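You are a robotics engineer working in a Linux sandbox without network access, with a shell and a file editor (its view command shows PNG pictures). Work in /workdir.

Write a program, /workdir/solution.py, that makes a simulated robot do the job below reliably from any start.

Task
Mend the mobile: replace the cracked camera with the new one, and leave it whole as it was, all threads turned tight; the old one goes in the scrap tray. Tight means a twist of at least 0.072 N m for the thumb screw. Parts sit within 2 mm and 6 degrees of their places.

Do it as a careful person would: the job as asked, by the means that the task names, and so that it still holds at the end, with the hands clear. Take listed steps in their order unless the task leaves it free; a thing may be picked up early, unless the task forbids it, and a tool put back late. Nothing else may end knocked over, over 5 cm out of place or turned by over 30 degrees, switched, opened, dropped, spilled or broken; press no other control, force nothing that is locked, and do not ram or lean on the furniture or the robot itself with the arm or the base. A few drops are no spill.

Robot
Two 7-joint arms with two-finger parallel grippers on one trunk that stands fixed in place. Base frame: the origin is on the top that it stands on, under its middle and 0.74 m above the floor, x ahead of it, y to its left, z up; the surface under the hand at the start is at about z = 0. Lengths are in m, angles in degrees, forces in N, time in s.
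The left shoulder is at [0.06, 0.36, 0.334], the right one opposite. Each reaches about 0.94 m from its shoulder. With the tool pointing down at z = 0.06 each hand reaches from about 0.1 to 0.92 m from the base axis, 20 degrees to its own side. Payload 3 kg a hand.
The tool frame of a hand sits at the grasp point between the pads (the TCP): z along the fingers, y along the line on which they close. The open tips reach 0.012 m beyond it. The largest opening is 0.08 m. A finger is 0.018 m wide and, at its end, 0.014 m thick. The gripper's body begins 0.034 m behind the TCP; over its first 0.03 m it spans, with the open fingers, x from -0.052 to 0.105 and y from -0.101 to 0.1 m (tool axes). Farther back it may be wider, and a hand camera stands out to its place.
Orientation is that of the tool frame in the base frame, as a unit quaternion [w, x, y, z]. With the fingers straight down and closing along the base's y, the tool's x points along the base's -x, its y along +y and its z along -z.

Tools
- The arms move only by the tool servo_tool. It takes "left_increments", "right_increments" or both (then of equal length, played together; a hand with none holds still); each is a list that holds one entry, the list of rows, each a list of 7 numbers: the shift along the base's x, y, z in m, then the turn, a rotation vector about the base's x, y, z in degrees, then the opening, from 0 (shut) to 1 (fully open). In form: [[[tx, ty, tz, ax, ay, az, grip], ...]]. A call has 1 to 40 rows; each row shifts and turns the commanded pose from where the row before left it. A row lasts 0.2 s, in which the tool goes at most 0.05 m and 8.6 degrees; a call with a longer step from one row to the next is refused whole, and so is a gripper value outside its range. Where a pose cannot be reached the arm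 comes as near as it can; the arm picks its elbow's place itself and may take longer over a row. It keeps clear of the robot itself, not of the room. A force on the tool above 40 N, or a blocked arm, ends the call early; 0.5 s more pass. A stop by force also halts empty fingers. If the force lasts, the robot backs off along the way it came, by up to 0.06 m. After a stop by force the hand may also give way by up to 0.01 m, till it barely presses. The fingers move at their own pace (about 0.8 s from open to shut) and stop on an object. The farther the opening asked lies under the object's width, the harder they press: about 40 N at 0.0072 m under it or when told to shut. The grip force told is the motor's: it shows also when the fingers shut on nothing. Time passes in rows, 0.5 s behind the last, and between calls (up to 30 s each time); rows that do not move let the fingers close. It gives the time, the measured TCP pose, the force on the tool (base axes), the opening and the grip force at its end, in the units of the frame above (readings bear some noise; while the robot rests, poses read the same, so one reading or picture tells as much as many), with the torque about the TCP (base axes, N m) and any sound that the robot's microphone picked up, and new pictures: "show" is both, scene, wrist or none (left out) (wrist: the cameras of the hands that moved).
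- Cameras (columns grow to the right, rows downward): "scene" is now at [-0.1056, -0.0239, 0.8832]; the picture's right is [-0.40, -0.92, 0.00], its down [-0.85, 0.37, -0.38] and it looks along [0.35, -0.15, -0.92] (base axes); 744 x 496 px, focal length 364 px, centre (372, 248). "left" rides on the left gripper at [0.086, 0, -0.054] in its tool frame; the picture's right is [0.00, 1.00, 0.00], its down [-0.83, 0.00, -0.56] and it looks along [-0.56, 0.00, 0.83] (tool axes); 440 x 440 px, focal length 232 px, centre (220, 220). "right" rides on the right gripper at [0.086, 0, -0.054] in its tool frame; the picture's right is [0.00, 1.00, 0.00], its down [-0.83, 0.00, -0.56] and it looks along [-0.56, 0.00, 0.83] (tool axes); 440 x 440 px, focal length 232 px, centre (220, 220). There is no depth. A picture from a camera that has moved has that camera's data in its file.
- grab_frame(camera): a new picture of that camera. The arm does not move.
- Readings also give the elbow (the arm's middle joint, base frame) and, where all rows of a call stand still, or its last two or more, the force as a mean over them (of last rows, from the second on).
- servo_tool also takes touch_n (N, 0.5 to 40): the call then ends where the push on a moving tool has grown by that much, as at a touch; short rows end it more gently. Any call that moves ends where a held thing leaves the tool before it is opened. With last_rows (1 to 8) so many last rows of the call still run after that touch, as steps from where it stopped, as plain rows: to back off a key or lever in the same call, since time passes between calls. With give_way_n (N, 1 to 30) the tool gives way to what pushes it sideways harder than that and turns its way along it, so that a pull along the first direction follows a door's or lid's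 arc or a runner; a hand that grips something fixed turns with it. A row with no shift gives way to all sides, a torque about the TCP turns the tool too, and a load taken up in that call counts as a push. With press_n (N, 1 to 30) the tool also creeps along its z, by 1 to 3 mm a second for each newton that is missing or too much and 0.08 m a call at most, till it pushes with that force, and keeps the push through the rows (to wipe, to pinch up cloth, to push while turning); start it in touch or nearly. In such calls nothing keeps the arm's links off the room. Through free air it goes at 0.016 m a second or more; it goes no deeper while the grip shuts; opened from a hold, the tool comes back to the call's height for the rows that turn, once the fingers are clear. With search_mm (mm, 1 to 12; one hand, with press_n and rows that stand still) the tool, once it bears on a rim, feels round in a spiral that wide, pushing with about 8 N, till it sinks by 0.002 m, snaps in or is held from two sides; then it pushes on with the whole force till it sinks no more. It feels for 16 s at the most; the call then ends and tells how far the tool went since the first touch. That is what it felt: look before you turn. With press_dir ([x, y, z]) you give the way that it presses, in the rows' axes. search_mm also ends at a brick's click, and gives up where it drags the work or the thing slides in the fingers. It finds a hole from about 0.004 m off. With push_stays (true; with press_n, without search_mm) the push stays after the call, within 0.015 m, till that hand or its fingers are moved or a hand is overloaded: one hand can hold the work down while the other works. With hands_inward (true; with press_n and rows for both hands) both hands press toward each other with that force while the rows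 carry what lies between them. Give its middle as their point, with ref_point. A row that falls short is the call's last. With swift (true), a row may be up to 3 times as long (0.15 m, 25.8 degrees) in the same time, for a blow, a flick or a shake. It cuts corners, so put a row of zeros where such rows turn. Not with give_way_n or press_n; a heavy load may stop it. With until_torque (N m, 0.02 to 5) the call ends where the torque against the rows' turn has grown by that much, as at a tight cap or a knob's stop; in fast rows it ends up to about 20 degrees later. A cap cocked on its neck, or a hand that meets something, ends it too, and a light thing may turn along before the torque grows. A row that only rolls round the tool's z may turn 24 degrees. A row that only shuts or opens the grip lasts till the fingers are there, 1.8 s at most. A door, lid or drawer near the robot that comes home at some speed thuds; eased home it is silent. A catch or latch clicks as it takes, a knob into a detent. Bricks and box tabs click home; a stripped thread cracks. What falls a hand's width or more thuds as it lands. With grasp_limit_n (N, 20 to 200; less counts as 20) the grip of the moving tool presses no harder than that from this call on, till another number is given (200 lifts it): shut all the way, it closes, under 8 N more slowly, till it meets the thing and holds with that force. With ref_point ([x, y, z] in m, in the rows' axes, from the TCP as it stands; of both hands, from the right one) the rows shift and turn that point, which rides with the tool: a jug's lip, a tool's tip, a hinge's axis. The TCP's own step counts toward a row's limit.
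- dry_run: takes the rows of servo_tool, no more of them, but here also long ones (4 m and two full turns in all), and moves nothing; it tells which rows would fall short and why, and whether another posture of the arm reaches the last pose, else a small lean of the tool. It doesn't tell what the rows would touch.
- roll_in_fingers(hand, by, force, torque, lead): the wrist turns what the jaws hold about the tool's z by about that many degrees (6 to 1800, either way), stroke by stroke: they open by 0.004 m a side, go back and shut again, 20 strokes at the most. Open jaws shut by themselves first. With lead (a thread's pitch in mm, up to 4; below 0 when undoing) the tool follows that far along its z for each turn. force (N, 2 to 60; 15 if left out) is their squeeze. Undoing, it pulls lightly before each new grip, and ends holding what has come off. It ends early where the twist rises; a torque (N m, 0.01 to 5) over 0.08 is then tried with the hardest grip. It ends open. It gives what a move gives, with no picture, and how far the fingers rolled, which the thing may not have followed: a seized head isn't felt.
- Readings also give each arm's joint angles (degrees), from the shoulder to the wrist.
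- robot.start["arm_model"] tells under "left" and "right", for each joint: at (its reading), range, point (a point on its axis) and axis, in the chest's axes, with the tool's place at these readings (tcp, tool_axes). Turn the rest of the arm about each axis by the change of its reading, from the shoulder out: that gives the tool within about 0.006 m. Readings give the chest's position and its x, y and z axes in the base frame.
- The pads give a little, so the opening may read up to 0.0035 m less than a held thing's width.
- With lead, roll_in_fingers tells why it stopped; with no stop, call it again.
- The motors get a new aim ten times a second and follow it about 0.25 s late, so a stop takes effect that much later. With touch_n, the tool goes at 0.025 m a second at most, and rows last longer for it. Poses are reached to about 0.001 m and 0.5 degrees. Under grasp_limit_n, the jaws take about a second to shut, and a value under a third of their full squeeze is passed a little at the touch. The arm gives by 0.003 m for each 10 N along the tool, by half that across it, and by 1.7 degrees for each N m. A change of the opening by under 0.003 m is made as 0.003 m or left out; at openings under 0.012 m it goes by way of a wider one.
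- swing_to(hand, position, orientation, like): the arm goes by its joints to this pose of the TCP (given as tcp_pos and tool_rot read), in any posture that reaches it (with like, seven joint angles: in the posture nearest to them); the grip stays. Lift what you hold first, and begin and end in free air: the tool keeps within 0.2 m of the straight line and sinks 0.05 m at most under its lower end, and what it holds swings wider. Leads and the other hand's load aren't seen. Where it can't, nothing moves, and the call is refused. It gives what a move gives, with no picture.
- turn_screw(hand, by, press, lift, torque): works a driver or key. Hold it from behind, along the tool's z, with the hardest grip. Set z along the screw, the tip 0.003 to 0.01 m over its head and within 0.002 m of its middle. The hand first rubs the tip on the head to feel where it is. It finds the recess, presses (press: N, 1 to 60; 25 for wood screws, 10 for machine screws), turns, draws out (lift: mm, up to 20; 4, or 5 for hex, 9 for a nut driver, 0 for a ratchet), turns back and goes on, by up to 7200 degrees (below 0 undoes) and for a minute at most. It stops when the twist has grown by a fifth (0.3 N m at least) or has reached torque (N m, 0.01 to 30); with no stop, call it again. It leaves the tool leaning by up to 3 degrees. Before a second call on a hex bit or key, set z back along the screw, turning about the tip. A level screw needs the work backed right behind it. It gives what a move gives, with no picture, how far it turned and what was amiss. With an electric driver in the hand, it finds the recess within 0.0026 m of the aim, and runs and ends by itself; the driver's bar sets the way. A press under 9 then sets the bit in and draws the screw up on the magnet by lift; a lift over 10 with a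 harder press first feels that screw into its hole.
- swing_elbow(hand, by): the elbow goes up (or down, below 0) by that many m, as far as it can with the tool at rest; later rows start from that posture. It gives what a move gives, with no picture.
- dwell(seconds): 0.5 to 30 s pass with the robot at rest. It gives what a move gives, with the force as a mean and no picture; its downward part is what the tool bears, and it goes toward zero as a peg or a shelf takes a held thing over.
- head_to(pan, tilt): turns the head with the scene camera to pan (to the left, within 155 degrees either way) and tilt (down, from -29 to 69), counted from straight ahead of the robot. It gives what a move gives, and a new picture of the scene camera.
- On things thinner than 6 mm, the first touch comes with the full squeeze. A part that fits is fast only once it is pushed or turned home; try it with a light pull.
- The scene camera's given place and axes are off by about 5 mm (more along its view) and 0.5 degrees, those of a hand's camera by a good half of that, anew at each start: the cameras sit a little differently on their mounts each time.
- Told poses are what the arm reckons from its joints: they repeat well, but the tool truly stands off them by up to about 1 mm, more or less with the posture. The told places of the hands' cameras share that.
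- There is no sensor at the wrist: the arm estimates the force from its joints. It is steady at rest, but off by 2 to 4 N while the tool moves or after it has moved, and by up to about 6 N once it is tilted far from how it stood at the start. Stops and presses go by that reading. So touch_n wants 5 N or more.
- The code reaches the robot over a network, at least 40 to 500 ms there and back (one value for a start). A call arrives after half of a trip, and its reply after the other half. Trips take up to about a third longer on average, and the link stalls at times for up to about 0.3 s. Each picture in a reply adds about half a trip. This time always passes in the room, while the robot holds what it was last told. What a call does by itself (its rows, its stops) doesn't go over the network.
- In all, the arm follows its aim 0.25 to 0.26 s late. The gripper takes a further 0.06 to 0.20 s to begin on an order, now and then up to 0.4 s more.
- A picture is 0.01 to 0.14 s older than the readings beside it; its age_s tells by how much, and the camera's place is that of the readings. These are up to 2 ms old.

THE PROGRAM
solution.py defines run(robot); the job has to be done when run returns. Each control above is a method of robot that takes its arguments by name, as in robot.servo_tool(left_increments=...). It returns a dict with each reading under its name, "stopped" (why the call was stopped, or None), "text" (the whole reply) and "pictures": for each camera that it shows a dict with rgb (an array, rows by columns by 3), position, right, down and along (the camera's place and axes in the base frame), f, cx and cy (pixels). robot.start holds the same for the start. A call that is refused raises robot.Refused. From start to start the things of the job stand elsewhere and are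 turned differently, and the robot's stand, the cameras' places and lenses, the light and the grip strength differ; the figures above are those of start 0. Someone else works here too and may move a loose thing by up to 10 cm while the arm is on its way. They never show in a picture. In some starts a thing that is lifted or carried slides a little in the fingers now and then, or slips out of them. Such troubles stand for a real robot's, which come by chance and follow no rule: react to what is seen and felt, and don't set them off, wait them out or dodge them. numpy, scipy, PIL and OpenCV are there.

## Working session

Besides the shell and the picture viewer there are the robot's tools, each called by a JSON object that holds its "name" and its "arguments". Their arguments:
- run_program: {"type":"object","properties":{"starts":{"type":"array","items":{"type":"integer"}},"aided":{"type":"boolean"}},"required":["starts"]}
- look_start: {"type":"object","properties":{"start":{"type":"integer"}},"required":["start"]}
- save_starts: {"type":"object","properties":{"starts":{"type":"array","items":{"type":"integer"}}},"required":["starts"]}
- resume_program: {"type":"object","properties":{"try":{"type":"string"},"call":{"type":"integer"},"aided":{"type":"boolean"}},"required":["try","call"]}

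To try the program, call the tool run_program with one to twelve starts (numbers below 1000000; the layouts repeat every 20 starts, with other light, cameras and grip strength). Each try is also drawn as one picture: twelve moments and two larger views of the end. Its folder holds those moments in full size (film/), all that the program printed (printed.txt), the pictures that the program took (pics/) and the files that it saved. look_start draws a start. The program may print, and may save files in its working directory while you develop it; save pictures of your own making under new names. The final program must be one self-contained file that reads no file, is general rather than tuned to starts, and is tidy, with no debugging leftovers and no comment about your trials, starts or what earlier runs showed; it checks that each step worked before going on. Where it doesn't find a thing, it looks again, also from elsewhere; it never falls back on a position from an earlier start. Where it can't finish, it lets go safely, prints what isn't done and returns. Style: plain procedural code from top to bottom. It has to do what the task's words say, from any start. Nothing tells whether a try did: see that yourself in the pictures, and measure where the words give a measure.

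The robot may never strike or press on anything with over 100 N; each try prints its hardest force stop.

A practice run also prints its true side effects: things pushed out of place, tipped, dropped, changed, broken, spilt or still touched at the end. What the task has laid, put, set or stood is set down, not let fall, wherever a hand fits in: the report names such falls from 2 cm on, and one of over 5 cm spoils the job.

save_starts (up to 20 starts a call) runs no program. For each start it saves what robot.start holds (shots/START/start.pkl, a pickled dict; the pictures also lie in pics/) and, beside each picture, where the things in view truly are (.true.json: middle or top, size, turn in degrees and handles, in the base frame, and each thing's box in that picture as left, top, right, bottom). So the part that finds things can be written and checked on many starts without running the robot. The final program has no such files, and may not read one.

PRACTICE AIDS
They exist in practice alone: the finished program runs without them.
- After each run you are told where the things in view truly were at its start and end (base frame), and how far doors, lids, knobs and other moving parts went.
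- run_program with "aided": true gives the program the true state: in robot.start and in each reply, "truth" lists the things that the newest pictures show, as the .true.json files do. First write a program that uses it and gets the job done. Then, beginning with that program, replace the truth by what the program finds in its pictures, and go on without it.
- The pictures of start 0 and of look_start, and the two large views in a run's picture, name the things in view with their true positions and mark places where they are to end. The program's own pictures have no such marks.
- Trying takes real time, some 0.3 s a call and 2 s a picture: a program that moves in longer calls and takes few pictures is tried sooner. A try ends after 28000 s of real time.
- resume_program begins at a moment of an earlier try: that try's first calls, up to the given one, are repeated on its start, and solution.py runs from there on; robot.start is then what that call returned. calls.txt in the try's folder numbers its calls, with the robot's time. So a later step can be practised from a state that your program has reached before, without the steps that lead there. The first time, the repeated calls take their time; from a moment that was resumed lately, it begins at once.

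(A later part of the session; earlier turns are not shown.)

```bash
cd /workdir && ls -la . dev runs && cat dev/lib0.py dev/geo.py dev/mont.py
```

```text
.:
total 36
drwxr-xr-x  7 agent agent 4096 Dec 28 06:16 .
drwxr-xr-x 22 root  root  4096 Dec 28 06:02 ..
drwxr-xr-x  2 agent agent 4096 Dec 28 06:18 dev
drwxr-xr-x  2 agent agent 4096 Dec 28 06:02 pics
drwxr-xr-x 12 agent agent 4096 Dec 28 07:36 runs
drwxr-xr-x 22 agent agent 4096 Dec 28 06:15 shots
-rw-r--r--  1 agent agent 4867 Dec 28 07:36 solution.py
drwxr-xr-x  3 agent agent 4096 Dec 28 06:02 start0

dev:
total 6772
drwxr-xr-x 2 agent agent    4096 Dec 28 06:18 .
drwxr-xr-x 7 agent agent    4096 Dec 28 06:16 ..
-rw-r--r-- 1 agent agent     772 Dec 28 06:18 geo.py
-rw-r--r-- 1 agent agent    2544 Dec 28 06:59 lib0.py
-rw-r--r-- 1 agent agent 1023340 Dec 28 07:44 m.png
-rw-r--r-- 1 agent agent 2028693 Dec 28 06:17 m2.png
-rw-r--r-- 1 agent agent     978 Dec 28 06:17 mont.py
-rw-r--r-- 1 agent agent 1964045 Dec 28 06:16 sheet0.png
-rw-r--r-- 1 agent agent 1891348 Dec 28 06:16 sheet1.png

runs:
total 48
drwxr-xr-x 12 agent agent 4096 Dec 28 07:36 .
drwxr-xr-x  7 agent agent 4096 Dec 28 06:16 ..
drwxr-xr-x  4 agent agent 4096 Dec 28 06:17 002_start0
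drwxr-xr-x  4 agent agent 4096 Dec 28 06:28 003_start0
drwxr-xr-x  4 agent agent 4096 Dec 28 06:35 004_start0
drwxr-xr-x  4 agent agent 4096 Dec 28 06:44 005_start0
drwxr-xr-x  4 agent agent 4096 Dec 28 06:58 006_start0
drwxr-xr-x  4 agent agent 4096 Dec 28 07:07 007_start0
drwxr-xr-x  4 agent agent 4096 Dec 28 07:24 008_start0
drwxr-xr-x  4 agent agent 4096 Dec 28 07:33 009_start0
drwxr-xr-x  4 agent agent 4096 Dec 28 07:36 010_start0
drwxr-xr-x  4 agent agent 4096 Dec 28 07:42 011_start0
import numpy as np, cv2, pickle
from scipy.spatial.transform import Rotation as Rot
DOWN = np.diag([-1.0, 1.0, -1.0])
S = {}
def note(r):
    S['r'] = r
    return r
def pose(hand):
    r = S['r']; q = r[hand + '_tool_rot']
    return np.array(r[hand + '_tcp_pos']), Rot.from_quat([q[1], q[2], q[3], q[0]]).as_matrix()
def ori(yaw=0, pitch=0):
    return Rot.from_euler('z', yaw, degrees=True).as_matrix() @ Rot.from_euler('y', pitch, degrees=True).as_matrix() @ DOWN
def move(robot, hand, p=None, R=None, grip=None, step=0.04, **kw):
    p0, R0 = pose(hand)
    if grip is not None: S[hand] = grip
    g = S.setdefault(hand, 1.0)
    d = np.zeros(3) if p is None else np.array(p) - p0
    w = np.zeros(3) if R is None else Rot.from_matrix(R @ R0.T).as_rotvec(degrees=True)
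    n = int(max(1, np.ceil(np.linalg.norm(d) / step), np.ceil(np.linalg.norm(w) / 8)))
    rows = [[*map(float, d / n), *map(float, w / n), g]] * n
    r = note(robot.servo_tool(**{hand + '_increments': [rows]}, **kw))
    show(hand)
    return r
def show(hand, tag=''):
    r = S['r']
    print(tag, 't', r['time_s'], r[hand + '_tcp_pos'], r[hand + '_tool_rot'], 'F', r[hand + '_ft_force'], 'M', r[hand + '_moment'], 'w', r[hand + '_gripper_width'], r[hand + '_finger_force'], 'J', r[hand + '_joint angles'], r['stopped'])
def truth(r, name):
    return [t for t in r['truth'] if t['name'] == name]
def rows(robot,h,rw,tag='',quiet=False,**kw):
    r=note(robot.servo_tool(**{h+'_increments':[[list(map(float,x)) for x in rw]]},**kw))
    if not quiet: show(h,tag)
    for l in r['text'].split('\n'):
        if not l.startswith(('left','right','time','chest','head')): print('    >>',l)
    S[h]=rw[-1][6]
    return r
def scr(robot,h,names=('thumb screw','yellow back cover')):
    r=robot.grab_frame(camera=h); print('   ',[(t['name'][:5],t.get('centre'),t['yaw'],t.get('tilt'),t.get('foot_top_z')) for t in r['truth'] if t['name'] in names])
def mz(robot,h,n=4):
    v=[note(robot.dwell(seconds=0.5))[h+'_moment'][2] for k in range(n)]
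    return v
def extra(r):
    for l in r['text'].split('\n'):
        if not l.startswith(('left','right','time','chest','head')): print('    >>',l)
def undo(robot,h,xy,n,z=0.0455):
    move(robot,h,[*xy,0.075],ori(-45),grip=0.3)
    move(robot,h,[*xy,z],ori(-45),step=0.01)
    for k in range(n):
        rw=[[0,0,0,0,0,0,0.0]]+[[0,0,0.0007/16,0,0,22.5,0.0]]*8+[[0,0,0,0,0,0,0.3]]+[[0,0,0,0,0,-22.5,0.3]]*8
        rows(robot,h,rw,'stroke %d'%k,grasp_limit_n=200 if k==0 else 20)
        if k>=9: scr(robot,h,('thumb screw',))
import numpy as np, json
from PIL import Image
def load(path):
    p=json.load(open(path+'.json'))
    for k in ('position','right','down','along'): p[k]=np.array(p[k])
    p['rgb']=np.array(Image.open(path+'.png').convert('RGB'))
    return p
def ray(p,u,v): return p['along']+p['right']*(u-p['cx'])/p['f']+p['down']*(v-p['cy'])/p['f']
def onz(p,u,v,z):
    d=ray(p,u,v); return p['position']+d*(z-p['position'][2])/d[2]
def proj(p,X):
    d=np.asarray(X)-p['position']; a=d@p['along']
    return np.stack([p['cx']+p['f']*(d@p['right'])/a,p['cy']+p['f']*(d@p['down'])/a],-1)
def tri(obs):
    A=np.zeros((3,3));b=np.zeros(3)
    for p,u,v in obs:
        d=ray(p,u,v);d/=np.linalg.norm(d);M=np.eye(3)-np.outer(d,d);A+=M;b+=M@p['position']
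    return np.linalg.solve(A,b)
import sys
from PIL import Image, ImageDraw
def mont(files,out,cols=3,scale=1.0,crop=None):
    ims=[]
    for f in files:
        im=Image.open(f).convert('RGB')
        if crop: im=im.crop(crop)
        im=im.resize((int(im.width*scale),int(im.height*scale)),Image.BICUBIC)
        ImageDraw.Draw(im).text((3,3),'/'.join(f.split('/')[-3::2]),fill=(255,0,255))
        ims.append(im)
    w=max(i.width for i in ims);h=max(i.height for i in ims)
    rows=(len(ims)+cols-1)//cols
    M=Image.new('RGB',(w*cols,h*rows))
    for k,i in enumerate(ims): M.paste(i,((k%cols)*w,(k//cols)*h))
    M.save(out)
if __name__=='__main__':
    import argparse
    a=argparse.ArgumentParser();a.add_argument('files',nargs='+');a.add_argument('-o',default='dev/m.png');a.add_argument('-c',type=int,default=3);a.add_argument('-s',type=float,default=1);a.add_argument('--crop',default=None)
    a=a.parse_args()
    mont(a.files,a.o,a.c,a.s,tuple(map(int,a.crop.split(','))) if a.crop else None)
```

```bash
cd /workdir && cat solution.py | tail -60; cat shots/0/pics/000_scene.true.json; cat shots/0/pics/000_right.json
```

```text
    for l in r['text'].split('\n'):
        if not l.startswith(('left','right','time','chest','head')): print('    >>',l)
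    S[h]=rw[-1][6]
    return r
def scr(robot,h,names=('thumb screw','yellow back cover')):
    r=robot.grab_frame(camera=h); print('   ',[(t['name'][:5],t.get('centre'),t['yaw'],t.get('tilt'),t.get('foot_top_z')) for t in r['truth'] if t['name'] in names])
def mz(robot,h,n=4):
    v=[note(robot.dwell(seconds=0.5))[h+'_moment'][2] for k in range(n)]
    return v
def extra(r):
    for l in r['text'].split('\n'):
        if not l.startswith(('left','right','time','chest','head')): print('    >>',l)
def undo(robot,h,xy,n,z=0.0455):
    move(robot,h,[*xy,0.075],ori(-45),grip=0.3)
    move(robot,h,[*xy,z],ori(-45),step=0.01)
    for k in range(n):
        rw=[[0,0,0,0,0,0,0.0]]+[[0,0,0.0007/16,0,0,22.5,0.0]]*8+[[0,0,0,0,0,0,0.3]]+[[0,0,0,0,0,-22.5,0.3]]*8
        rows(robot,h,rw,'stroke %d'%k,grasp_limit_n=200 if k==0 else 20)
        if k>=9: scr(robot,h,('thumb screw',))
def down(robot,h,n,t=7):
    rows(robot,h,[[0,0,-0.001,0,0,0,0]]*n,'down',touch_n=t)
def run(robot):
    note(robot.start)
    h='right'; S[h]=0.0
    N=('cracked camera','rugged mobile','new camera','thick phone battery')
    move(robot,h,[0.295,-0.0537,0.07],ori(90))
    move(robot,h,[0.253,-0.256,0.07],ori(31),show='wrist')
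    move(robot,h,[0.253,-0.256,0.032],ori(31))
    down(robot,h,12); scr(robot,h,N)
    rows(robot,h,[[0,0,0,0,0,0,0.4]]+[[0,0,0.02,0,0,0,0.4]]*3,'up'); scr(robot,h,N)
    move(robot,h,[0.35,-0.053,0.05],ori(0,30)); robot.dwell(seconds=0.5); scr(robot,h,N)
    move(robot,h,[0.295,-0.0535,0.06],ori(90)); robot.dwell(seconds=0.5); scr(robot,h,N)
    move(robot,h,[0.192,0.036,0.06],ori(52),show='wrist')
    move(robot,h,[0.192,0.036,0.0225],ori(52),step=0.01,show='wrist')
    rows(robot,h,[[0,0,0,0,0,0,0.0]],'shut',grasp_limit_n=25,show='wrist')
    move(robot,h,[0.192,0.036,0.06],ori(52))
    move(robot,h,[0.2952,-0.0536,0.06],ori(90),show='wrist')
    move(robot,h,[0.2952,-0.0536,0.038],ori(90),show='wrist')
    down(robot,h,12); scr(robot,h,N)
    rows(robot,h,[[0,0,0,0,0,0,0.0]]*5,'press',press_n=12); scr(robot,h,N)
    rows(robot,h,[[0,0,0,0,0,0,0.4]]+[[0,0,0.01,0,0,0,0.4]]*3,'up'); scr(robot,h,N)
    move(robot,h,[0.286,0.179,0.08],ori(90),grip=1.0)
    move(robot,h,[0.2856,0.1797,0.0225],ori(90),step=0.01)
    rows(robot,h,[[0,0,0,0,0,0,0.0]],'shut',grasp_limit_n=25)
    move(robot,h,[0.2856,0.1797,0.07],ori(90))
    move(robot,h,[0.295,-0.0203,0.07],ori(90),show='wrist')
    move(robot,h,[0.295,-0.0203,0.047],ori(90),show='wrist')
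    down(robot,h,22); scr(robot,h)
    rows(robot,h,[[0,0,0,0,0,0,1]]+[[0,0,0.01,0,0,0,1]]*4,'up'); scr(robot,h)
    move(robot,h,[0.3905,0.149,0.07],ori(0),grip=0.3)
    move(robot,h,[0.3905,0.1497,0.028],ori(0),step=0.01,show='wrist')
    rows(robot,h,[[0,0,0,0,0,0,0.0]],'shut',grasp_limit_n=20)
    move(robot,h,[0.3905,0.1497,0.07],ori(0),step=0.01)
    move(robot,h,[0.295,0.0353,0.07],ori(90),show='wrist')
    move(robot,h,[0.295,0.0353,0.056],ori(90),show='wrist')
    down(robot,h,12); scr(robot,h)
    for k in range(15):
        rw=[[0,0,0,0,0,0,0.0]]+[[0,0,-0.0007/16,0,0,-22.5,0.0]]*8+[[0,0,0,0,0,0,0.3]]+[[0,0,0,0,0,22.5,0.3]]*8
        rows(robot,h,rw,'stroke %d'%k,grasp_limit_n=20)
        scr(robot,h,('thumb screw',))
{"time_s": 0.0, "things": [{"name": "new camera", "centre": [0.192, 0.036, 0.013], "size": [0.018, 0.018, 0.013], "yaw": -38.0, "tilt": 0, "foot_top_z": [0.006, 0.019], "box": [300, 282, 310, 291]}, {"name": "yellow back cover", "centre": [0.295, -0.02, 0.023], "size": [0.132, 0.058, 0.017], "yaw": -90.0, "tilt": 0, "foot_top_z": [0.015, 0.032], "box": [283, 222, 339, 262]}, {"name": "thumb screw", "centre": [0.295, 0.036, 0.032], "size": [0.015, 0.015, 0.017], "yaw": -90.0, "tilt": 0, "foot_top_z": [0.024, 0.041], "box": [287, 244, 294, 251]}, {"name": "thumb screw", "centre": [0.295, -0.075, 0.032], "size": [0.015, 0.015, 0.017], "yaw": -90.0, "tilt": 0, "foot_top_z": [0.024, 0.041], "box": [328, 229, 334, 235]}, {"name": "scrap", "top": [0.253, -0.256, 0.01], "size": [0.094, 0.07], "yaw": 31.0}, {"name": "rugged mobile leaflet", "centre": [0.58, -0.008, 0.133], "size": [0.42, 0.193, 0.265], "yaw": -90.0, "tilt": 0, "foot_top_z": [0.0, 0.265], "box": [152, 52, 355, 216]}, {"name": "scrap tray", "centre": [0.253, -0.256, 0.017], "size": [0.1, 0.076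, 0.022], "yaw": 31.0, "tilt": 0, "foot_top_z": [0.006, 0.028], "box": [378, 203, 423, 244]}, {"name": "teal work mat", "centre": [0.31, -0.02, 0.008], "size": [0.658, 0.298, 0.015], "yaw": -90.0, "tilt": 0, "foot_top_z": [0.0, 0.015], "box": [176, 156, 446, 343]}, {"name": "rugged mobile", "centre": [0.295, -0.02, 0.018], "size": [0.131, 0.057, 0.023], "yaw": -90.0, "tilt": 0, "foot_top_z": [0.006, 0.029], "box": [292, 244, 338, 263]}]}{"position": [0.4227, -0.3146, 0.3421], "right": [-0.0014, 1.0, -0.0005], "down": [0.8274, 0.0015, 0.5616], "along": [0.5616, 0.0004, -0.8275], "f": 231.6, "cx": 220.0, "cy": 220.0, "age_s": 0.048}
```

```bash
cd /workdir && ls runs/011_start0 runs/011_start0/pics && cat runs/011_start0/printed.txt | cut -c1-260 | tail -120
```

```text
runs/011_start0:
calls.txt
film
film.png
pics
printed.txt
solution.py

runs/011_start0/pics:
155_right.json
155_right.png
157_right.json
157_right.png
161_right.json
161_right.png
163_right.json
163_right.png
166_right.json
166_right.png
170_right.json
170_right.png
171_right.json
171_right.png
172_right.json
172_right.png
173_right.json
173_right.png
175_right.json
175_right.png
176_right.json
176_right.png
179_right.json
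179_right.png
181_right.json
181_right.png
183_right.json
183_right.png
188_right.json
188_right.png
189_right.json
189_right.png
192_right.json
192_right.png
194_right.json
194_right.png
196_right.json
196_right.png
199_right.json
199_right.png
200_right.json
200_right.png
202_right.json
202_right.png
205_right.json
205_right.png
207_right.json
207_right.png
209_right.json
209_right.png
211_right.json
211_right.png
213_right.json
213_right.png
215_right.json
215_right.png
217_right.json
217_right.png
219_right.json
219_right.png
221_right.json
221_right.png
223_right.json
223_right.png
225_right.json
225_right.png
228_right.json
228_right.png
230_right.json
230_right.png
232_right.json
232_right.png
234_right.json
234_right.png
 t 259.5 [0.2948, -0.0532, 0.0702] [0.003, 0.708, -0.706, -0.002] F [0.5, -0.6, -2.5] M [0.11, 0.19, 0.22] w 0.0171 23.3 J [19.7, 10.9, 28.1, 157.1, -19.8, 14.4, -23.6] None
 t 264.2 [0.2611, -0.2191, 0.0696] [0.001, -0.358, 0.934, -0.001] F [-0.6, 0.2, -0.9] M [0.04, 0.02, 0.13] w 0.0171 23.0 J [149.9, 35.0, -84.6, 173.7, 86.3, 34.8, -61.0] None
 t 265.9 [0.253, -0.2562, 0.0318] [0.002, -0.269, 0.963, 0.0] F [1.1, 1.2, 0.9] M [0.04, 0.4, -0.16] w 0.0171 23.1 J [133.0, 38.8, -66.7, 172.9, 104.7, 36.3, -67.3] None
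down t 268.4 [0.2535, -0.2568, 0.0264] [0.001, -0.265, 0.964, -0.001] F [0.5, 0.6, 2.0] M [0.03, 0.25, -0.1] w 0.0171 23.1 J [131.0, 40.0, -64.4, 172.1, 106.5, 37.0, -68.0] stopped in row 9 (right hand): the force on the tool changed by as much as was asked; t
    >> stopped in row 9 (right hand): the force on the tool changed by as much as was asked; the commanded pose now lies on the row's line, as far along as the tool got
    [('thick', [0.296, -0.002, 0.021], -90.0, 0, [0.015, 0.027]), ('new c', [0.192, 0.036, 0.013], -38.0, 0, [0.006, 0.019]), ('crack', [0.254, -0.257, 0.017], -149.0, 1, [0.01, 0.023]), ('rugge', [0.295, -0.021, 0.018], -90.0, 0, [0.006, 0.029])]
up t 273.1 [0.2536, -0.2568, 0.0866] [0.002, -0.266, 0.964, 0.0] F [1.0, -0.6, -1.4] M [0.27, 0.19, -0.1] w 0.0322 0.0 J [-29.1, 12.0, 69.5, 160.8, 141.6, -18.5, -134.0] None
    [('thick', [0.296, -0.002, 0.021], -90.0, 0, [0.015, 0.027]), ('new c', [0.192, 0.036, 0.013], -38.0, 0, [0.006, 0.019]), ('crack', [0.254, -0.257, 0.017], -149.0, 0, [0.01, 0.023]), ('rugge', [0.295, -0.021, 0.018], -90.0, 0, [0.006, 0.029])]
 t 275.1 [0.2922, -0.1712, 0.0696] [-0.108, -0.158, 0.982, 0.0] F [1.3, -1.2, -1.4] M [0.29, 0.19, -0.06] w 0.0322 0.0 J [7.6, 28.8, 31.9, 134.3, 163.6, -32.9, -145.8] None
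    [('thick', [0.296, -0.002, 0.021], -90.0, 0, [0.015, 0.027]), ('new c', [0.192, 0.036, 0.013], -38.0, 0, [0.006, 0.019]), ('crack', [0.254, -0.257, 0.017], -149.0, 0, [0.01, 0.023]), ('rugge', [0.295, -0.021, 0.018], -90.0, 0, [0.006, 0.029])]
 t 279.6 [0.2954, -0.0538, 0.0599] [0.0, 0.708, -0.706, -0.002] F [-0.2, -2.0, -0.5] M [0.23, 0.1, 0.22] w 0.0322 0.0 J [20.0, 34.9, 42.2, 128.3, 135.0, -32.6, -173.4] None
    [('thick', [0.296, -0.002, 0.021], -90.0, 0, [0.015, 0.027]), ('new c', [0.192, 0.036, 0.013], -38.0, 0, [0.006, 0.019]), ('rugge', [0.295, -0.021, 0.018], -90.0, 0, [0.006, 0.029])]
 t 283.1 [0.1917, 0.0361, 0.0596] [0.001, -0.436, 0.9, 0.002] F [1.1, -0.7, -1.5] M [0.03, 0.15, 0.2] w 0.0322 0.0 J [50.6, 35.0, 28.2, 119.2, 149.8, -32.6, -131.4] None
 t 284.8 [0.1928, 0.0353, 0.022] [-0.001, -0.438, 0.899, -0.003] F [-1.1, 0.8, -0.6] M [0.03, -0.17, -0.03] w 0.0322 0.0 J [53.3, 39.9, 25.5, 117.8, 145.9, -30.0, -128.0] None
shut t 286.7 [0.1927, 0.0353, 0.0222] [-0.001, -0.438, 0.899, -0.003] F [-1.1, 0.8, -0.5] M [0.02, -0.18, -0.02] w 0.0171 22.7 J [53.4, 39.9, 25.5, 117.8, 145.9, -30.0, -128.0] None
 t 287.8 [0.1915, 0.037, 0.0607] [0.0, -0.442, 0.897, 0.002] F [0.8, -0.4, -1.3] M [0.2, 0.15, 0.03] w 0.0171 22.5 J [50.5, 35.0, 28.3, 118.9, 150.2, -32.8, -132.5] None
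 t 290.3 [0.2952, -0.0535, 0.0602] [0.001, -0.704, 0.71, 0.0] F [0.1, -1.1, -1.5] M [0.16, 0.21, 0.08] w 0.0171 22.5 J [22.9, 33.7, 38.8, 127.7, 138.5, -31.7, -175.8] None
 t 292.1 [0.295, -0.0537, 0.0379] [0.001, 0.71, -0.704, -0.001] F [0.3, -0.6, -0.2] M [0.1, 0.08, -0.2] w 0.0171 23.1 J [25.4, 36.3, 36.4, 127.4, 135.0, -29.7, -173.4] None
down t 295.2 [0.2954, -0.0541, 0.0315] [0.0, 0.71, -0.704, 0.0] F [-0.4, -1.3, 0.0] M [0.11, -0.09, -0.22] w 0.0171 22.4 J [26.1, 37.0, 35.6, 127.4, 134.0, -29.2, -172.5] stopped in row 10 (right hand): the force on the tool changed by as much as was asked; th
    >> stopped in row 10 (right hand): the force on the tool changed by as much as was asked; the commanded pose now lies on the row's line, as far along as the tool got
    [('thick', [0.296, -0.002, 0.021], -90.0, 0, [0.015, 0.027]), ('new c', [0.295, -0.054, 0.022], 0.0, 0, [0.015, 0.028]), ('rugge', [0.295, -0.021, 0.018], -90.0, 0, [0.006, 0.029])]
press t 297.4 [0.2954, -0.0541, 0.0313] [-0.001, 0.71, -0.704, 0.001] F [-2.2, -2.6, 11.3] M [0.13, -0.11, -0.26] w 0.0171 22.9 J [26.2, 36.9, 35.6, 127.5, 133.8, -29.0, -172.1] None
    [('thick', [0.296, -0.002, 0.021], -90.0, 0, [0.015, 0.027]), ('new c', [0.295, -0.054, 0.022], 0.0, 0, [0.015, 0.028]), ('rugge', [0.295, -0.021, 0.018], -90.0, 0, [0.006, 0.029])]
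up t 299.5 [0.2957, -0.0538, 0.0566] [-0.001, 0.71, -0.704, 0.001] F [-0.3, -1.7, -1.3] M [0.27, 0.13, -0.06] w 0.0322 0.1 J [22.0, 34.6, 40.0, 128.0, 136.1, -31.9, -174.6] None
    [('thick', [0.295, -0.002, 0.021], -90.0, 0, [0.015, 0.027]), ('new c', [0.294, -0.054, 0.022], 0.0, 0, [0.015, 0.028]), ('rugge', [0.295, -0.021, 0.018], -90.0, 0, [0.006, 0.029])]
 t 301.3 [0.2924, 0.0061, 0.0625] [-0.001, 0.708, -0.706, 0.001] F [-0.7, -1.7, -0.8] M [0.02, 0.05, 0.14] w 0.0801 0.0 J [46.2, 34.9, 15.6, 114.0, 163.6, -33.1, -197.2] None
 t 302.7 [0.2907, 0.0236, 0.0561] [-0.007, 0.708, -0.706, -0.002] F [0.2, -0.6, 0.6] M [0.15, 0.11, -0.09] w 0.0801 0.0 J [47.5, 37.0, 15.9, 111.3, 162.6, -33.1, -195.2] None
shut t 306.2 [0.2907, 0.0236, 0.0561] [-0.007, 0.708, -0.706, -0.002] F [0.2, -0.6, 0.6] M [0.15, 0.11, -0.09] w 0.0 0.1 J [47.5, 37.0, 15.9, 111.3, 162.6, -33.1, -195.2] None
 t 307.2 [0.2898, 0.0322, 0.056] [-0.012, 0.708, -0.706, -0.004] F [0.0, -2.0, 0.5] M [0.32, -0.08, -0.16] w 0.0 0.0 J [48.0, 37.6, 16.1, 110.1, 162.2, -33.3, -194.4] None
 t 308.3 [0.2947, -0.0202, 0.0699] [-0.005, 0.708, -0.706, -0.001] F [0.5, 0.1, 0.4] M [0.1, 0.22, 0.08] w 0.0 0.2 J [36.9, 32.2, 24.5, 120.1, 155.4, -31.9, -191.1] None
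 t 309.4 [0.2952, -0.0205, 0.0468] [-0.003, -0.705, 0.71, -0.002] F [0.1, -0.9, 0.9] M [-0.07, -0.22, -0.01] w 0.0 0.1 J [36.4, 36.1, 25.8, 119.1, 150.3, -31.5, -185.8] None
down t 312.8 [0.2949, -0.0203, 0.0395] [-0.003, -0.705, 0.71, -0.002] F [-0.2, -1.1, 1.1] M [0.08, 0.05, -0.07] w 0.0 0.1 J [33.0, 38.1, 30.6, 119.9, 143.1, -31.9, -179.0] stopped in row 12 (right hand): the force on the tool changed by as much as was asked; t
    >> stopped in row 12 (right hand): the force on the tool changed by as much as was asked; the commanded pose now lies on the row's line, as far along as the tool got
    [('yello', [0.286, 0.179, 0.015], -90.0, 0, [0.006, 0.023]), ('thumb', [0.391, 0.149, 0.016], 82.0, 0, [0.007, 0.024]), ('thumb', [0.39, 0.112, 0.016], -88.0, 0, [0.007, 0.024])]
up t 315.5 [0.2947, -0.0209, 0.0786] [-0.002, -0.705, 0.71, -0.002] F [-0.1, 0.1, -2.3] M [0.13, 0.11, -0.05] w 0.0798 0.0 J [42.1, 30.6, 17.6, 119.0, 163.2, -33.0, -198.0] None
    [('yello', [0.286, 0.179, 0.015], -90.0, 0, [0.006, 0.023]), ('thumb', [0.391, 0.149, 0.016], 82.0, 0, [0.007, 0.024]), ('thumb', [0.39, 0.112, 0.016], -88.0, 0, [0.007, 0.024])]
 t 317.3 [0.2976, -0.0151, 0.077] [0.004, -0.681, 0.732, 0.0] F [-0.6, -0.1, -0.6] M [0.12, 0.11, 0.06] w 0.0497 0.0 J [42.7, 31.1, 17.0, 118.0, 163.6, -32.6, -194.7] None
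 t 318.5 [0.3046, -0.0035, 0.0723] [0.008, -0.642, 0.767, 0.002] F [-1.6, -0.9, 0.3] M [0.28, -0.08, 0.2] w 0.0255 0.1 J [44.0, 32.9, 15.6, 115.3, 164.3, -32.8, -189.5] None
shut t 320.6 [0.3046, -0.0036, 0.0723] [0.008, -0.639, 0.769, 0.002] F [-1.6, -0.6, 0.5] M [0.2, -0.13, 0.14] w 0.0 0.2 J [44.1, 32.9, 15.5, 115.3, 164.3, -32.8, -189.2] None
 t 321.8 [0.3079, 0.0035, 0.0711] [0.012, -0.61, 0.792, 0.003] F [-0.8, -1.4, -0.7] M [0.15, -0.32, 0.13] w 0.0 0.1 J [44.8, 33.7, 14.9, 113.8, 164.7, -32.9, -185.2] None
 t 322.8 [0.3037, 0.0105, 0.0696] [0.015, -0.637, 0.771, 0.006] F [1.1, -1.1, -1.0] M [0.24, 0.16, 0.2] w 0.0 0.0 J [44.7, 34.1, 16.2, 113.5, 163.3, -32.6, -187.1] None
 t 323.8 [0.301, 0.0162, 0.0645] [0.011, -0.656, 0.755, 0.004] F [1.1, -1.9, -0.2] M [0.37, 0.1, 0.0] w 0.0 0.0 J [45.0, 35.6, 17.0, 112.2, 162.1, -33.2, -188.2] None
down t 327.1 [0.3011, 0.016, 0.0524] [0.011, -0.655, 0.755, 0.004] F [0.4, -1.6, -0.9] M [0.16, 0.28, 0.0] w 0.0 0.1 J [41.0, 37.9, 22.6, 112.6, 154.4, -32.9, -181.1] None
    [('yello', [0.286, 0.179, 0.015], -90.0, 0, [0.006, 0.023]), ('thumb', [0.391, 0.149, 0.016], 82.0, 0, [0.007, 0.024]), ('thumb', [0.39, 0.112, 0.016], -88.0, 0, [0.007, 0.024])]
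stroke 0 t 329.6 [0.3001, 0.0149, 0.0513] [0.016, 0.104, 0.994, -0.002] F [-0.2, 0.3, -1.6] M [0.12, -0.05, -0.14] w 0.0 0.0 J [51.0, 37.1, 10.7, 111.2, 164.8, -32.7, -95.6] None
    [('thumb', [0.391, 0.149, 0.016], 82.0, 0, [0.007, 0.024]), ('thumb', [0.39, 0.112, 0.016], -88.0, 0, [0.007, 0.024])]
stroke 1 t 331.3 [0.2992, 0.0132, 0.0492] [0.016, 0.387, 0.922, -0.003] F [0.4, 0.8, 0.8] M [0.01, 0.12, 0.02] w 0.0 0.1 J [51.2, 37.4, 10.6, 111.2, 164.8, -32.9, -62.0] None
    [('thumb', [0.391, 0.149, 0.016], 82.0, 0, [0.007, 0.024]), ('thumb', [0.39, 0.112, 0.016], -88.0, 0, [0.007, 0.024])]
stroke 2 t 333.1 [0.2988, 0.0117, 0.0481] [0.015, 0.64, 0.768, 0.001] F [1.0, 0.1, -0.4] M [0.01, 0.04, 0.2] w 0.0 0.0 J [50.9, 37.4, 10.7, 111.4, 164.8, -32.7, -28.0] None
    [('thumb', [0.391, 0.149, 0.016], 82.0, 0, [0.007, 0.024]), ('thumb', [0.39, 0.112, 0.016], -88.0, 0, [0.007, 0.024])]
stroke 3 t 334.9 [0.2975, 0.0103, 0.0466] [0.013, 0.87, 0.493, 0.002] F [1.1, -0.1, -1.2] M [0.0, 0.33, 0.11] w 0.0 0.1 J [50.5, 37.6, 11.1, 111.4, 164.8, -32.9, 13.2] None
    [('thumb', [0.391, 0.149, 0.016], 82.0, 0, [0.007, 0.024]), ('thumb', [0.39, 0.112, 0.016], -88.0, 0, [0.007, 0.024])]
stroke 4 t 337.2 [0.2962, 0.0086, 0.045] [0.002, 0.921, -0.388, -0.006] F [0.8, -1.0, -0.9] M [0.05, 0.17, -0.1] w 0.0 0.2 J [46.7, 37.9, 14.2, 111.9, 164.8, -32.5, 116.7] None
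    [('thumb', [0.391, 0.149, 0.016], 82.0, 0, [0.007, 0.024]), ('thumb', [0.39, 0.112, 0.016], -88.0, 0, [0.007, 0.024])]
stroke 5 t 338.8 [0.2963, 0.0086, 0.045] [0.003, 0.918, -0.397, -0.005] F [0.6, -1.1, -1.1] M [-0.03, 0.01, -0.08] w 0.0 0.1 J [46.7, 37.8, 14.3, 111.9, 164.7, -32.5, 117.8] None
    [('thumb', [0.391, 0.149, 0.016], 82.0, 0, [0.007, 0.024]), ('thumb', [0.39, 0.112, 0.016], -88.0, 0, [0.007, 0.024])]
stroke 6 t 340.3 [0.2963, 0.0086, 0.045] [0.003, 0.918, -0.397, -0.005] F [0.7, -1.1, -1.1] M [-0.02, 0.03, -0.07] w 0.0 0.1 J [46.7, 37.8, 14.3, 111.9, 164.7, -32.5, 117.8] None
    [('thumb', [0.391, 0.149, 0.016], 82.0, 0, [0.007, 0.024]), ('thumb', [0.39, 0.112, 0.016], -88.0, 0, [0.007, 0.024])]
stroke 7 t 341.8 [0.2963, 0.0086, 0.045] [0.003, 0.918, -0.397, -0.005] F [0.6, -1.2, -1.1] M [0.0, 0.01, -0.08] w 0.0 0.0 J [46.7, 37.8, 14.3, 111.9, 164.7, -32.5, 117.8] None
    [('thumb', [0.391, 0.149, 0.016], 82.0, 0, [0.007, 0.024]), ('thumb', [0.39, 0.112, 0.016], -88.0, 0, [0.007, 0.024])]
stroke 8 t 343.4 [0.2963, 0.0086, 0.045] [0.003, 0.918, -0.397, -0.005] F [0.7, -1.2, -1.2] M [0.0, 0.03, -0.08] w 0.0 0.0 J [46.7, 37.8, 14.3, 111.9, 164.7, -32.5, 117.8] None
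    [('thumb', [0.391, 0.149, 0.016], 82.0, 0, [0.007, 0.024]), ('thumb', [0.39, 0.112, 0.016], -88.0, 0, [0.007, 0.024])]
stroke 9 t 345.0 [0.2963, 0.0086, 0.045] [0.003, 0.918, -0.397, -0.005] F [0.6, -1.2, -1.3] M [-0.02, 0.02, -0.08] w 0.0 0.0 J [46.7, 37.8, 14.3, 111.9, 164.7, -32.5, 117.8] None
    [('thumb', [0.391, 0.149, 0.016], 82.0, 0, [0.007, 0.024]), ('thumb', [0.39, 0.112, 0.016], -88.0, 0, [0.007, 0.024])]
stroke 10 t 346.6 [0.2962, 0.0086, 0.045] [0.003, 0.918, -0.397, -0.005] F [0.6, -1.1, -1.2] M [-0.02, 0.03, -0.07] w 0.0 0.1 J [46.7, 37.8, 14.3, 111.9, 164.7, -32.5, 117.8] None
    [('thumb', [0.391, 0.149, 0.016], 82.0, 0, [0.007, 0.024]), ('thumb', [0.39, 0.112, 0.016], -88.0, 0, [0.007, 0.024])]
stroke 11 t 348.1 [0.2963, 0.0086, 0.045] [0.003, 0.918, -0.397, -0.005] F [0.7, -1.2, -1.2] M [-0.01, 0.04, -0.08] w 0.0 0.0 J [46.7, 37.8, 14.3, 111.9, 164.7, -32.5, 117.8] None
    [('thumb', [0.391, 0.149, 0.016], 82.0, 0, [0.007, 0.024]), ('thumb', [0.39, 0.112, 0.016], -88.0, 0, [0.007, 0.024])]
stroke 12 t 349.7 [0.2963, 0.0086, 0.045] [0.003, 0.918, -0.397, -0.005] F [0.6, -1.2, -1.2] M [-0.01, 0.03, -0.07] w 0.0 0.1 J [46.7, 37.8, 14.3, 111.9, 164.7, -32.5, 117.8] None
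    [('thumb', [0.391, 0.149, 0.016], 82.0, 0, [0.007, 0.024]), ('thumb', [0.39, 0.112, 0.016], -88.0, 0, [0.007, 0.024])]
stroke 13 t 351.2 [0.2963, 0.0086, 0.045] [0.003, 0.918, -0.397, -0.005] F [0.7, -1.2, -1.3] M [0.0, 0.04, -0.08] w 0.0 0.0 J [46.7, 37.8, 14.3, 111.9, 164.7, -32.5, 117.8] None
    [('thumb', [0.391, 0.149, 0.016], 82.0, 0, [0.007, 0.024]), ('thumb', [0.39, 0.112, 0.016], -88.0, 0, [0.007, 0.024])]
stroke 14 t 352.7 [0.2963, 0.0086, 0.045] [0.003, 0.918, -0.397, -0.005] F [0.6, -1.3, -1.2] M [0.0, 0.03, -0.08] w 0.0 0.1 J [46.7, 37.8, 14.3, 111.9, 164.7, -32.5, 117.8] None
    [('thumb', [0.391, 0.149, 0.016], 82.0, 0, [0.007, 0.024]), ('thumb', [0.39, 0.112, 0.016], -88.0, 0, [0.007, 0.024])]
```

View /workdir/start0/pics/000_scene.png

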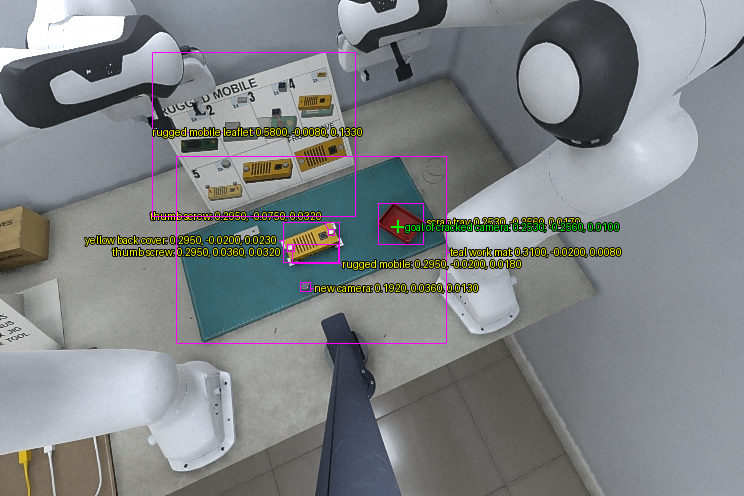

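```bash
cd /workdir && ls runs/002_start0/pics | grep png; cat runs/002_start0/printed.txt | cut -c1-200 | head -30; python3 dev/mont.py runs/002_start0/pics/*right.png -c 4 -s 1
```

```text
000_left.png
000_right.png
000_scene.png
002_right.png
003_right.png
004_right.png
006_right.png
007_right.png
008_right.png
010_right.png
011_right.png
012_right.png
013_right.png
015_right.png
016_right.png
016_scene.png
[{'name': 'new camera', 'centre': [0.192, 0.036, 0.013], 'size': [0.018, 0.018, 0.013], 'yaw': -38.0, 'tilt': 0, 'foot_top_z': [0.006, 0.019]}, {'name': 'yellow back cover', 'centre': [0.295, -0.02, 0
 t 1.5 [0.3992, -0.1994, 0.2801] [0.002, -0.001, 1.0, -0.002] F [1.5, -0.9, -0.9] M [0.29, 0.17, 0.11] w 0.0801 0.1 J [10.9, -27.6, 14.5, 153.9, 8.0, 53.1, 18.9] None
 t 3.0 [0.5, -0.1109, 0.2099] [0.17, 0.002, 0.985, 0.001] F [-1.1, -2.3, 1.5] M [0.29, -0.13, 0.18] w 0.0801 0.0 J [-0.2, -1.2, 29.3, 145.6, -26.1, 20.1, 52.8] None
 t 4.7 [0.5007, -0.0, 0.2097] [0.174, 0.001, 0.985, 0.001] F [-1.9, -3.9, 0.3] M [0.41, -0.03, 0.18] w 0.0801 0.1 J [7.8, 10.2, 32.3, 131.1, -38.2, 29.6, 71.0] None
 t 6.2 [0.4591, -0.0002, 0.1203] [0.175, -0.002, 0.985, 0.003] F [0.1, -1.1, 1.1] M [0.24, 0.23, 0.24] w 0.0801 0.0 J [15.6, 18.5, 24.5, 134.3, -59.8, 22.8, 92.4] None
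 t 7.6 [0.4606, -0.1199, 0.1203] [0.174, 0.0, 0.985, 0.0] F [-0.7, 0.3, 0.9] M [0.25, 0.11, -0.03] w 0.0801 0.0 J [7.5, 9.6, 17.6, 147.4, -66.1, 12.1, 88.3] None
 t 9.6 [0.33, -0.0197, 0.1199] [0.0, 0.001, 1.0, -0.002] F [1.7, -0.6, 0.7] M [0.19, 0.15, 0.03] w 0.0801 0.1 J [8.8, 7.1, 40.9, 149.8, -11.0, 25.4, 59.6] None
time_s: 9.6
left_tcp_pos: [0.5216, 0.1385, 0.3267]
left_tool_rot: [0.0, -0.002, 1.0, 0.0]
left_ft_force: [0.9, -0.8, 0.8]
left_moment: [0.07, 0.09, -0.06]
left_gripper_width: 0.0801
left_finger_force: 0.0
left_joint angles: [19.3, -5.6, 6.1, 126.0, 0.7, 59.7, 25.2]
left_elbow: [0.105, 0.3351, 0.6572]
right_tcp_pos: [0.33, -0.0197, 0.1199]
right_tool_rot: [0.0, 0.001, 1.0, -0.002]
right_ft_force: [1.7, -0.6, 0.7]
right_moment: [0.19, 0.15, 0.03]
right_gripper_width: 0.0801
right_finger_force: 0.1
right_joint angles: [8.8, 7.1, 40.9, 149.8, -11.0, 25.4, 59.6]
right_elbow: [0.1511, -0.2908, 0.6401]
right joints allow a turn about the tool's z of: [60.0, -310.0]
chest position: [0.0, -0.0001, 0.3341]
chest axes: [[1.0, 0.0, 0.0], [0.0, 1.0, 0.0], [0.0, 0.0, 1.0]]
head pan, tilt: [-23.7, 67.6]
dict_keys(['stopped', 'text', 'time_s', 'left_tcp_pos', 'left_tool_rot', 'left_ft_force', 'left_moment', 'left_gripper_width', 'left_finger_force', 'left_joint angles', 'left_elbow', 'right_tcp_pos', 
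[{'name': 'new camera', 'centre': [0.192, 0.036, 0.013], 'size': [0.018, 0.018, 0.013], 'yaw': -38.0, 'tilt': 0, 'foot_top_z': [0.006, 0.019]}, {'name': 'yellow back cover', 'centre': [0.295, -0.02, 0
```

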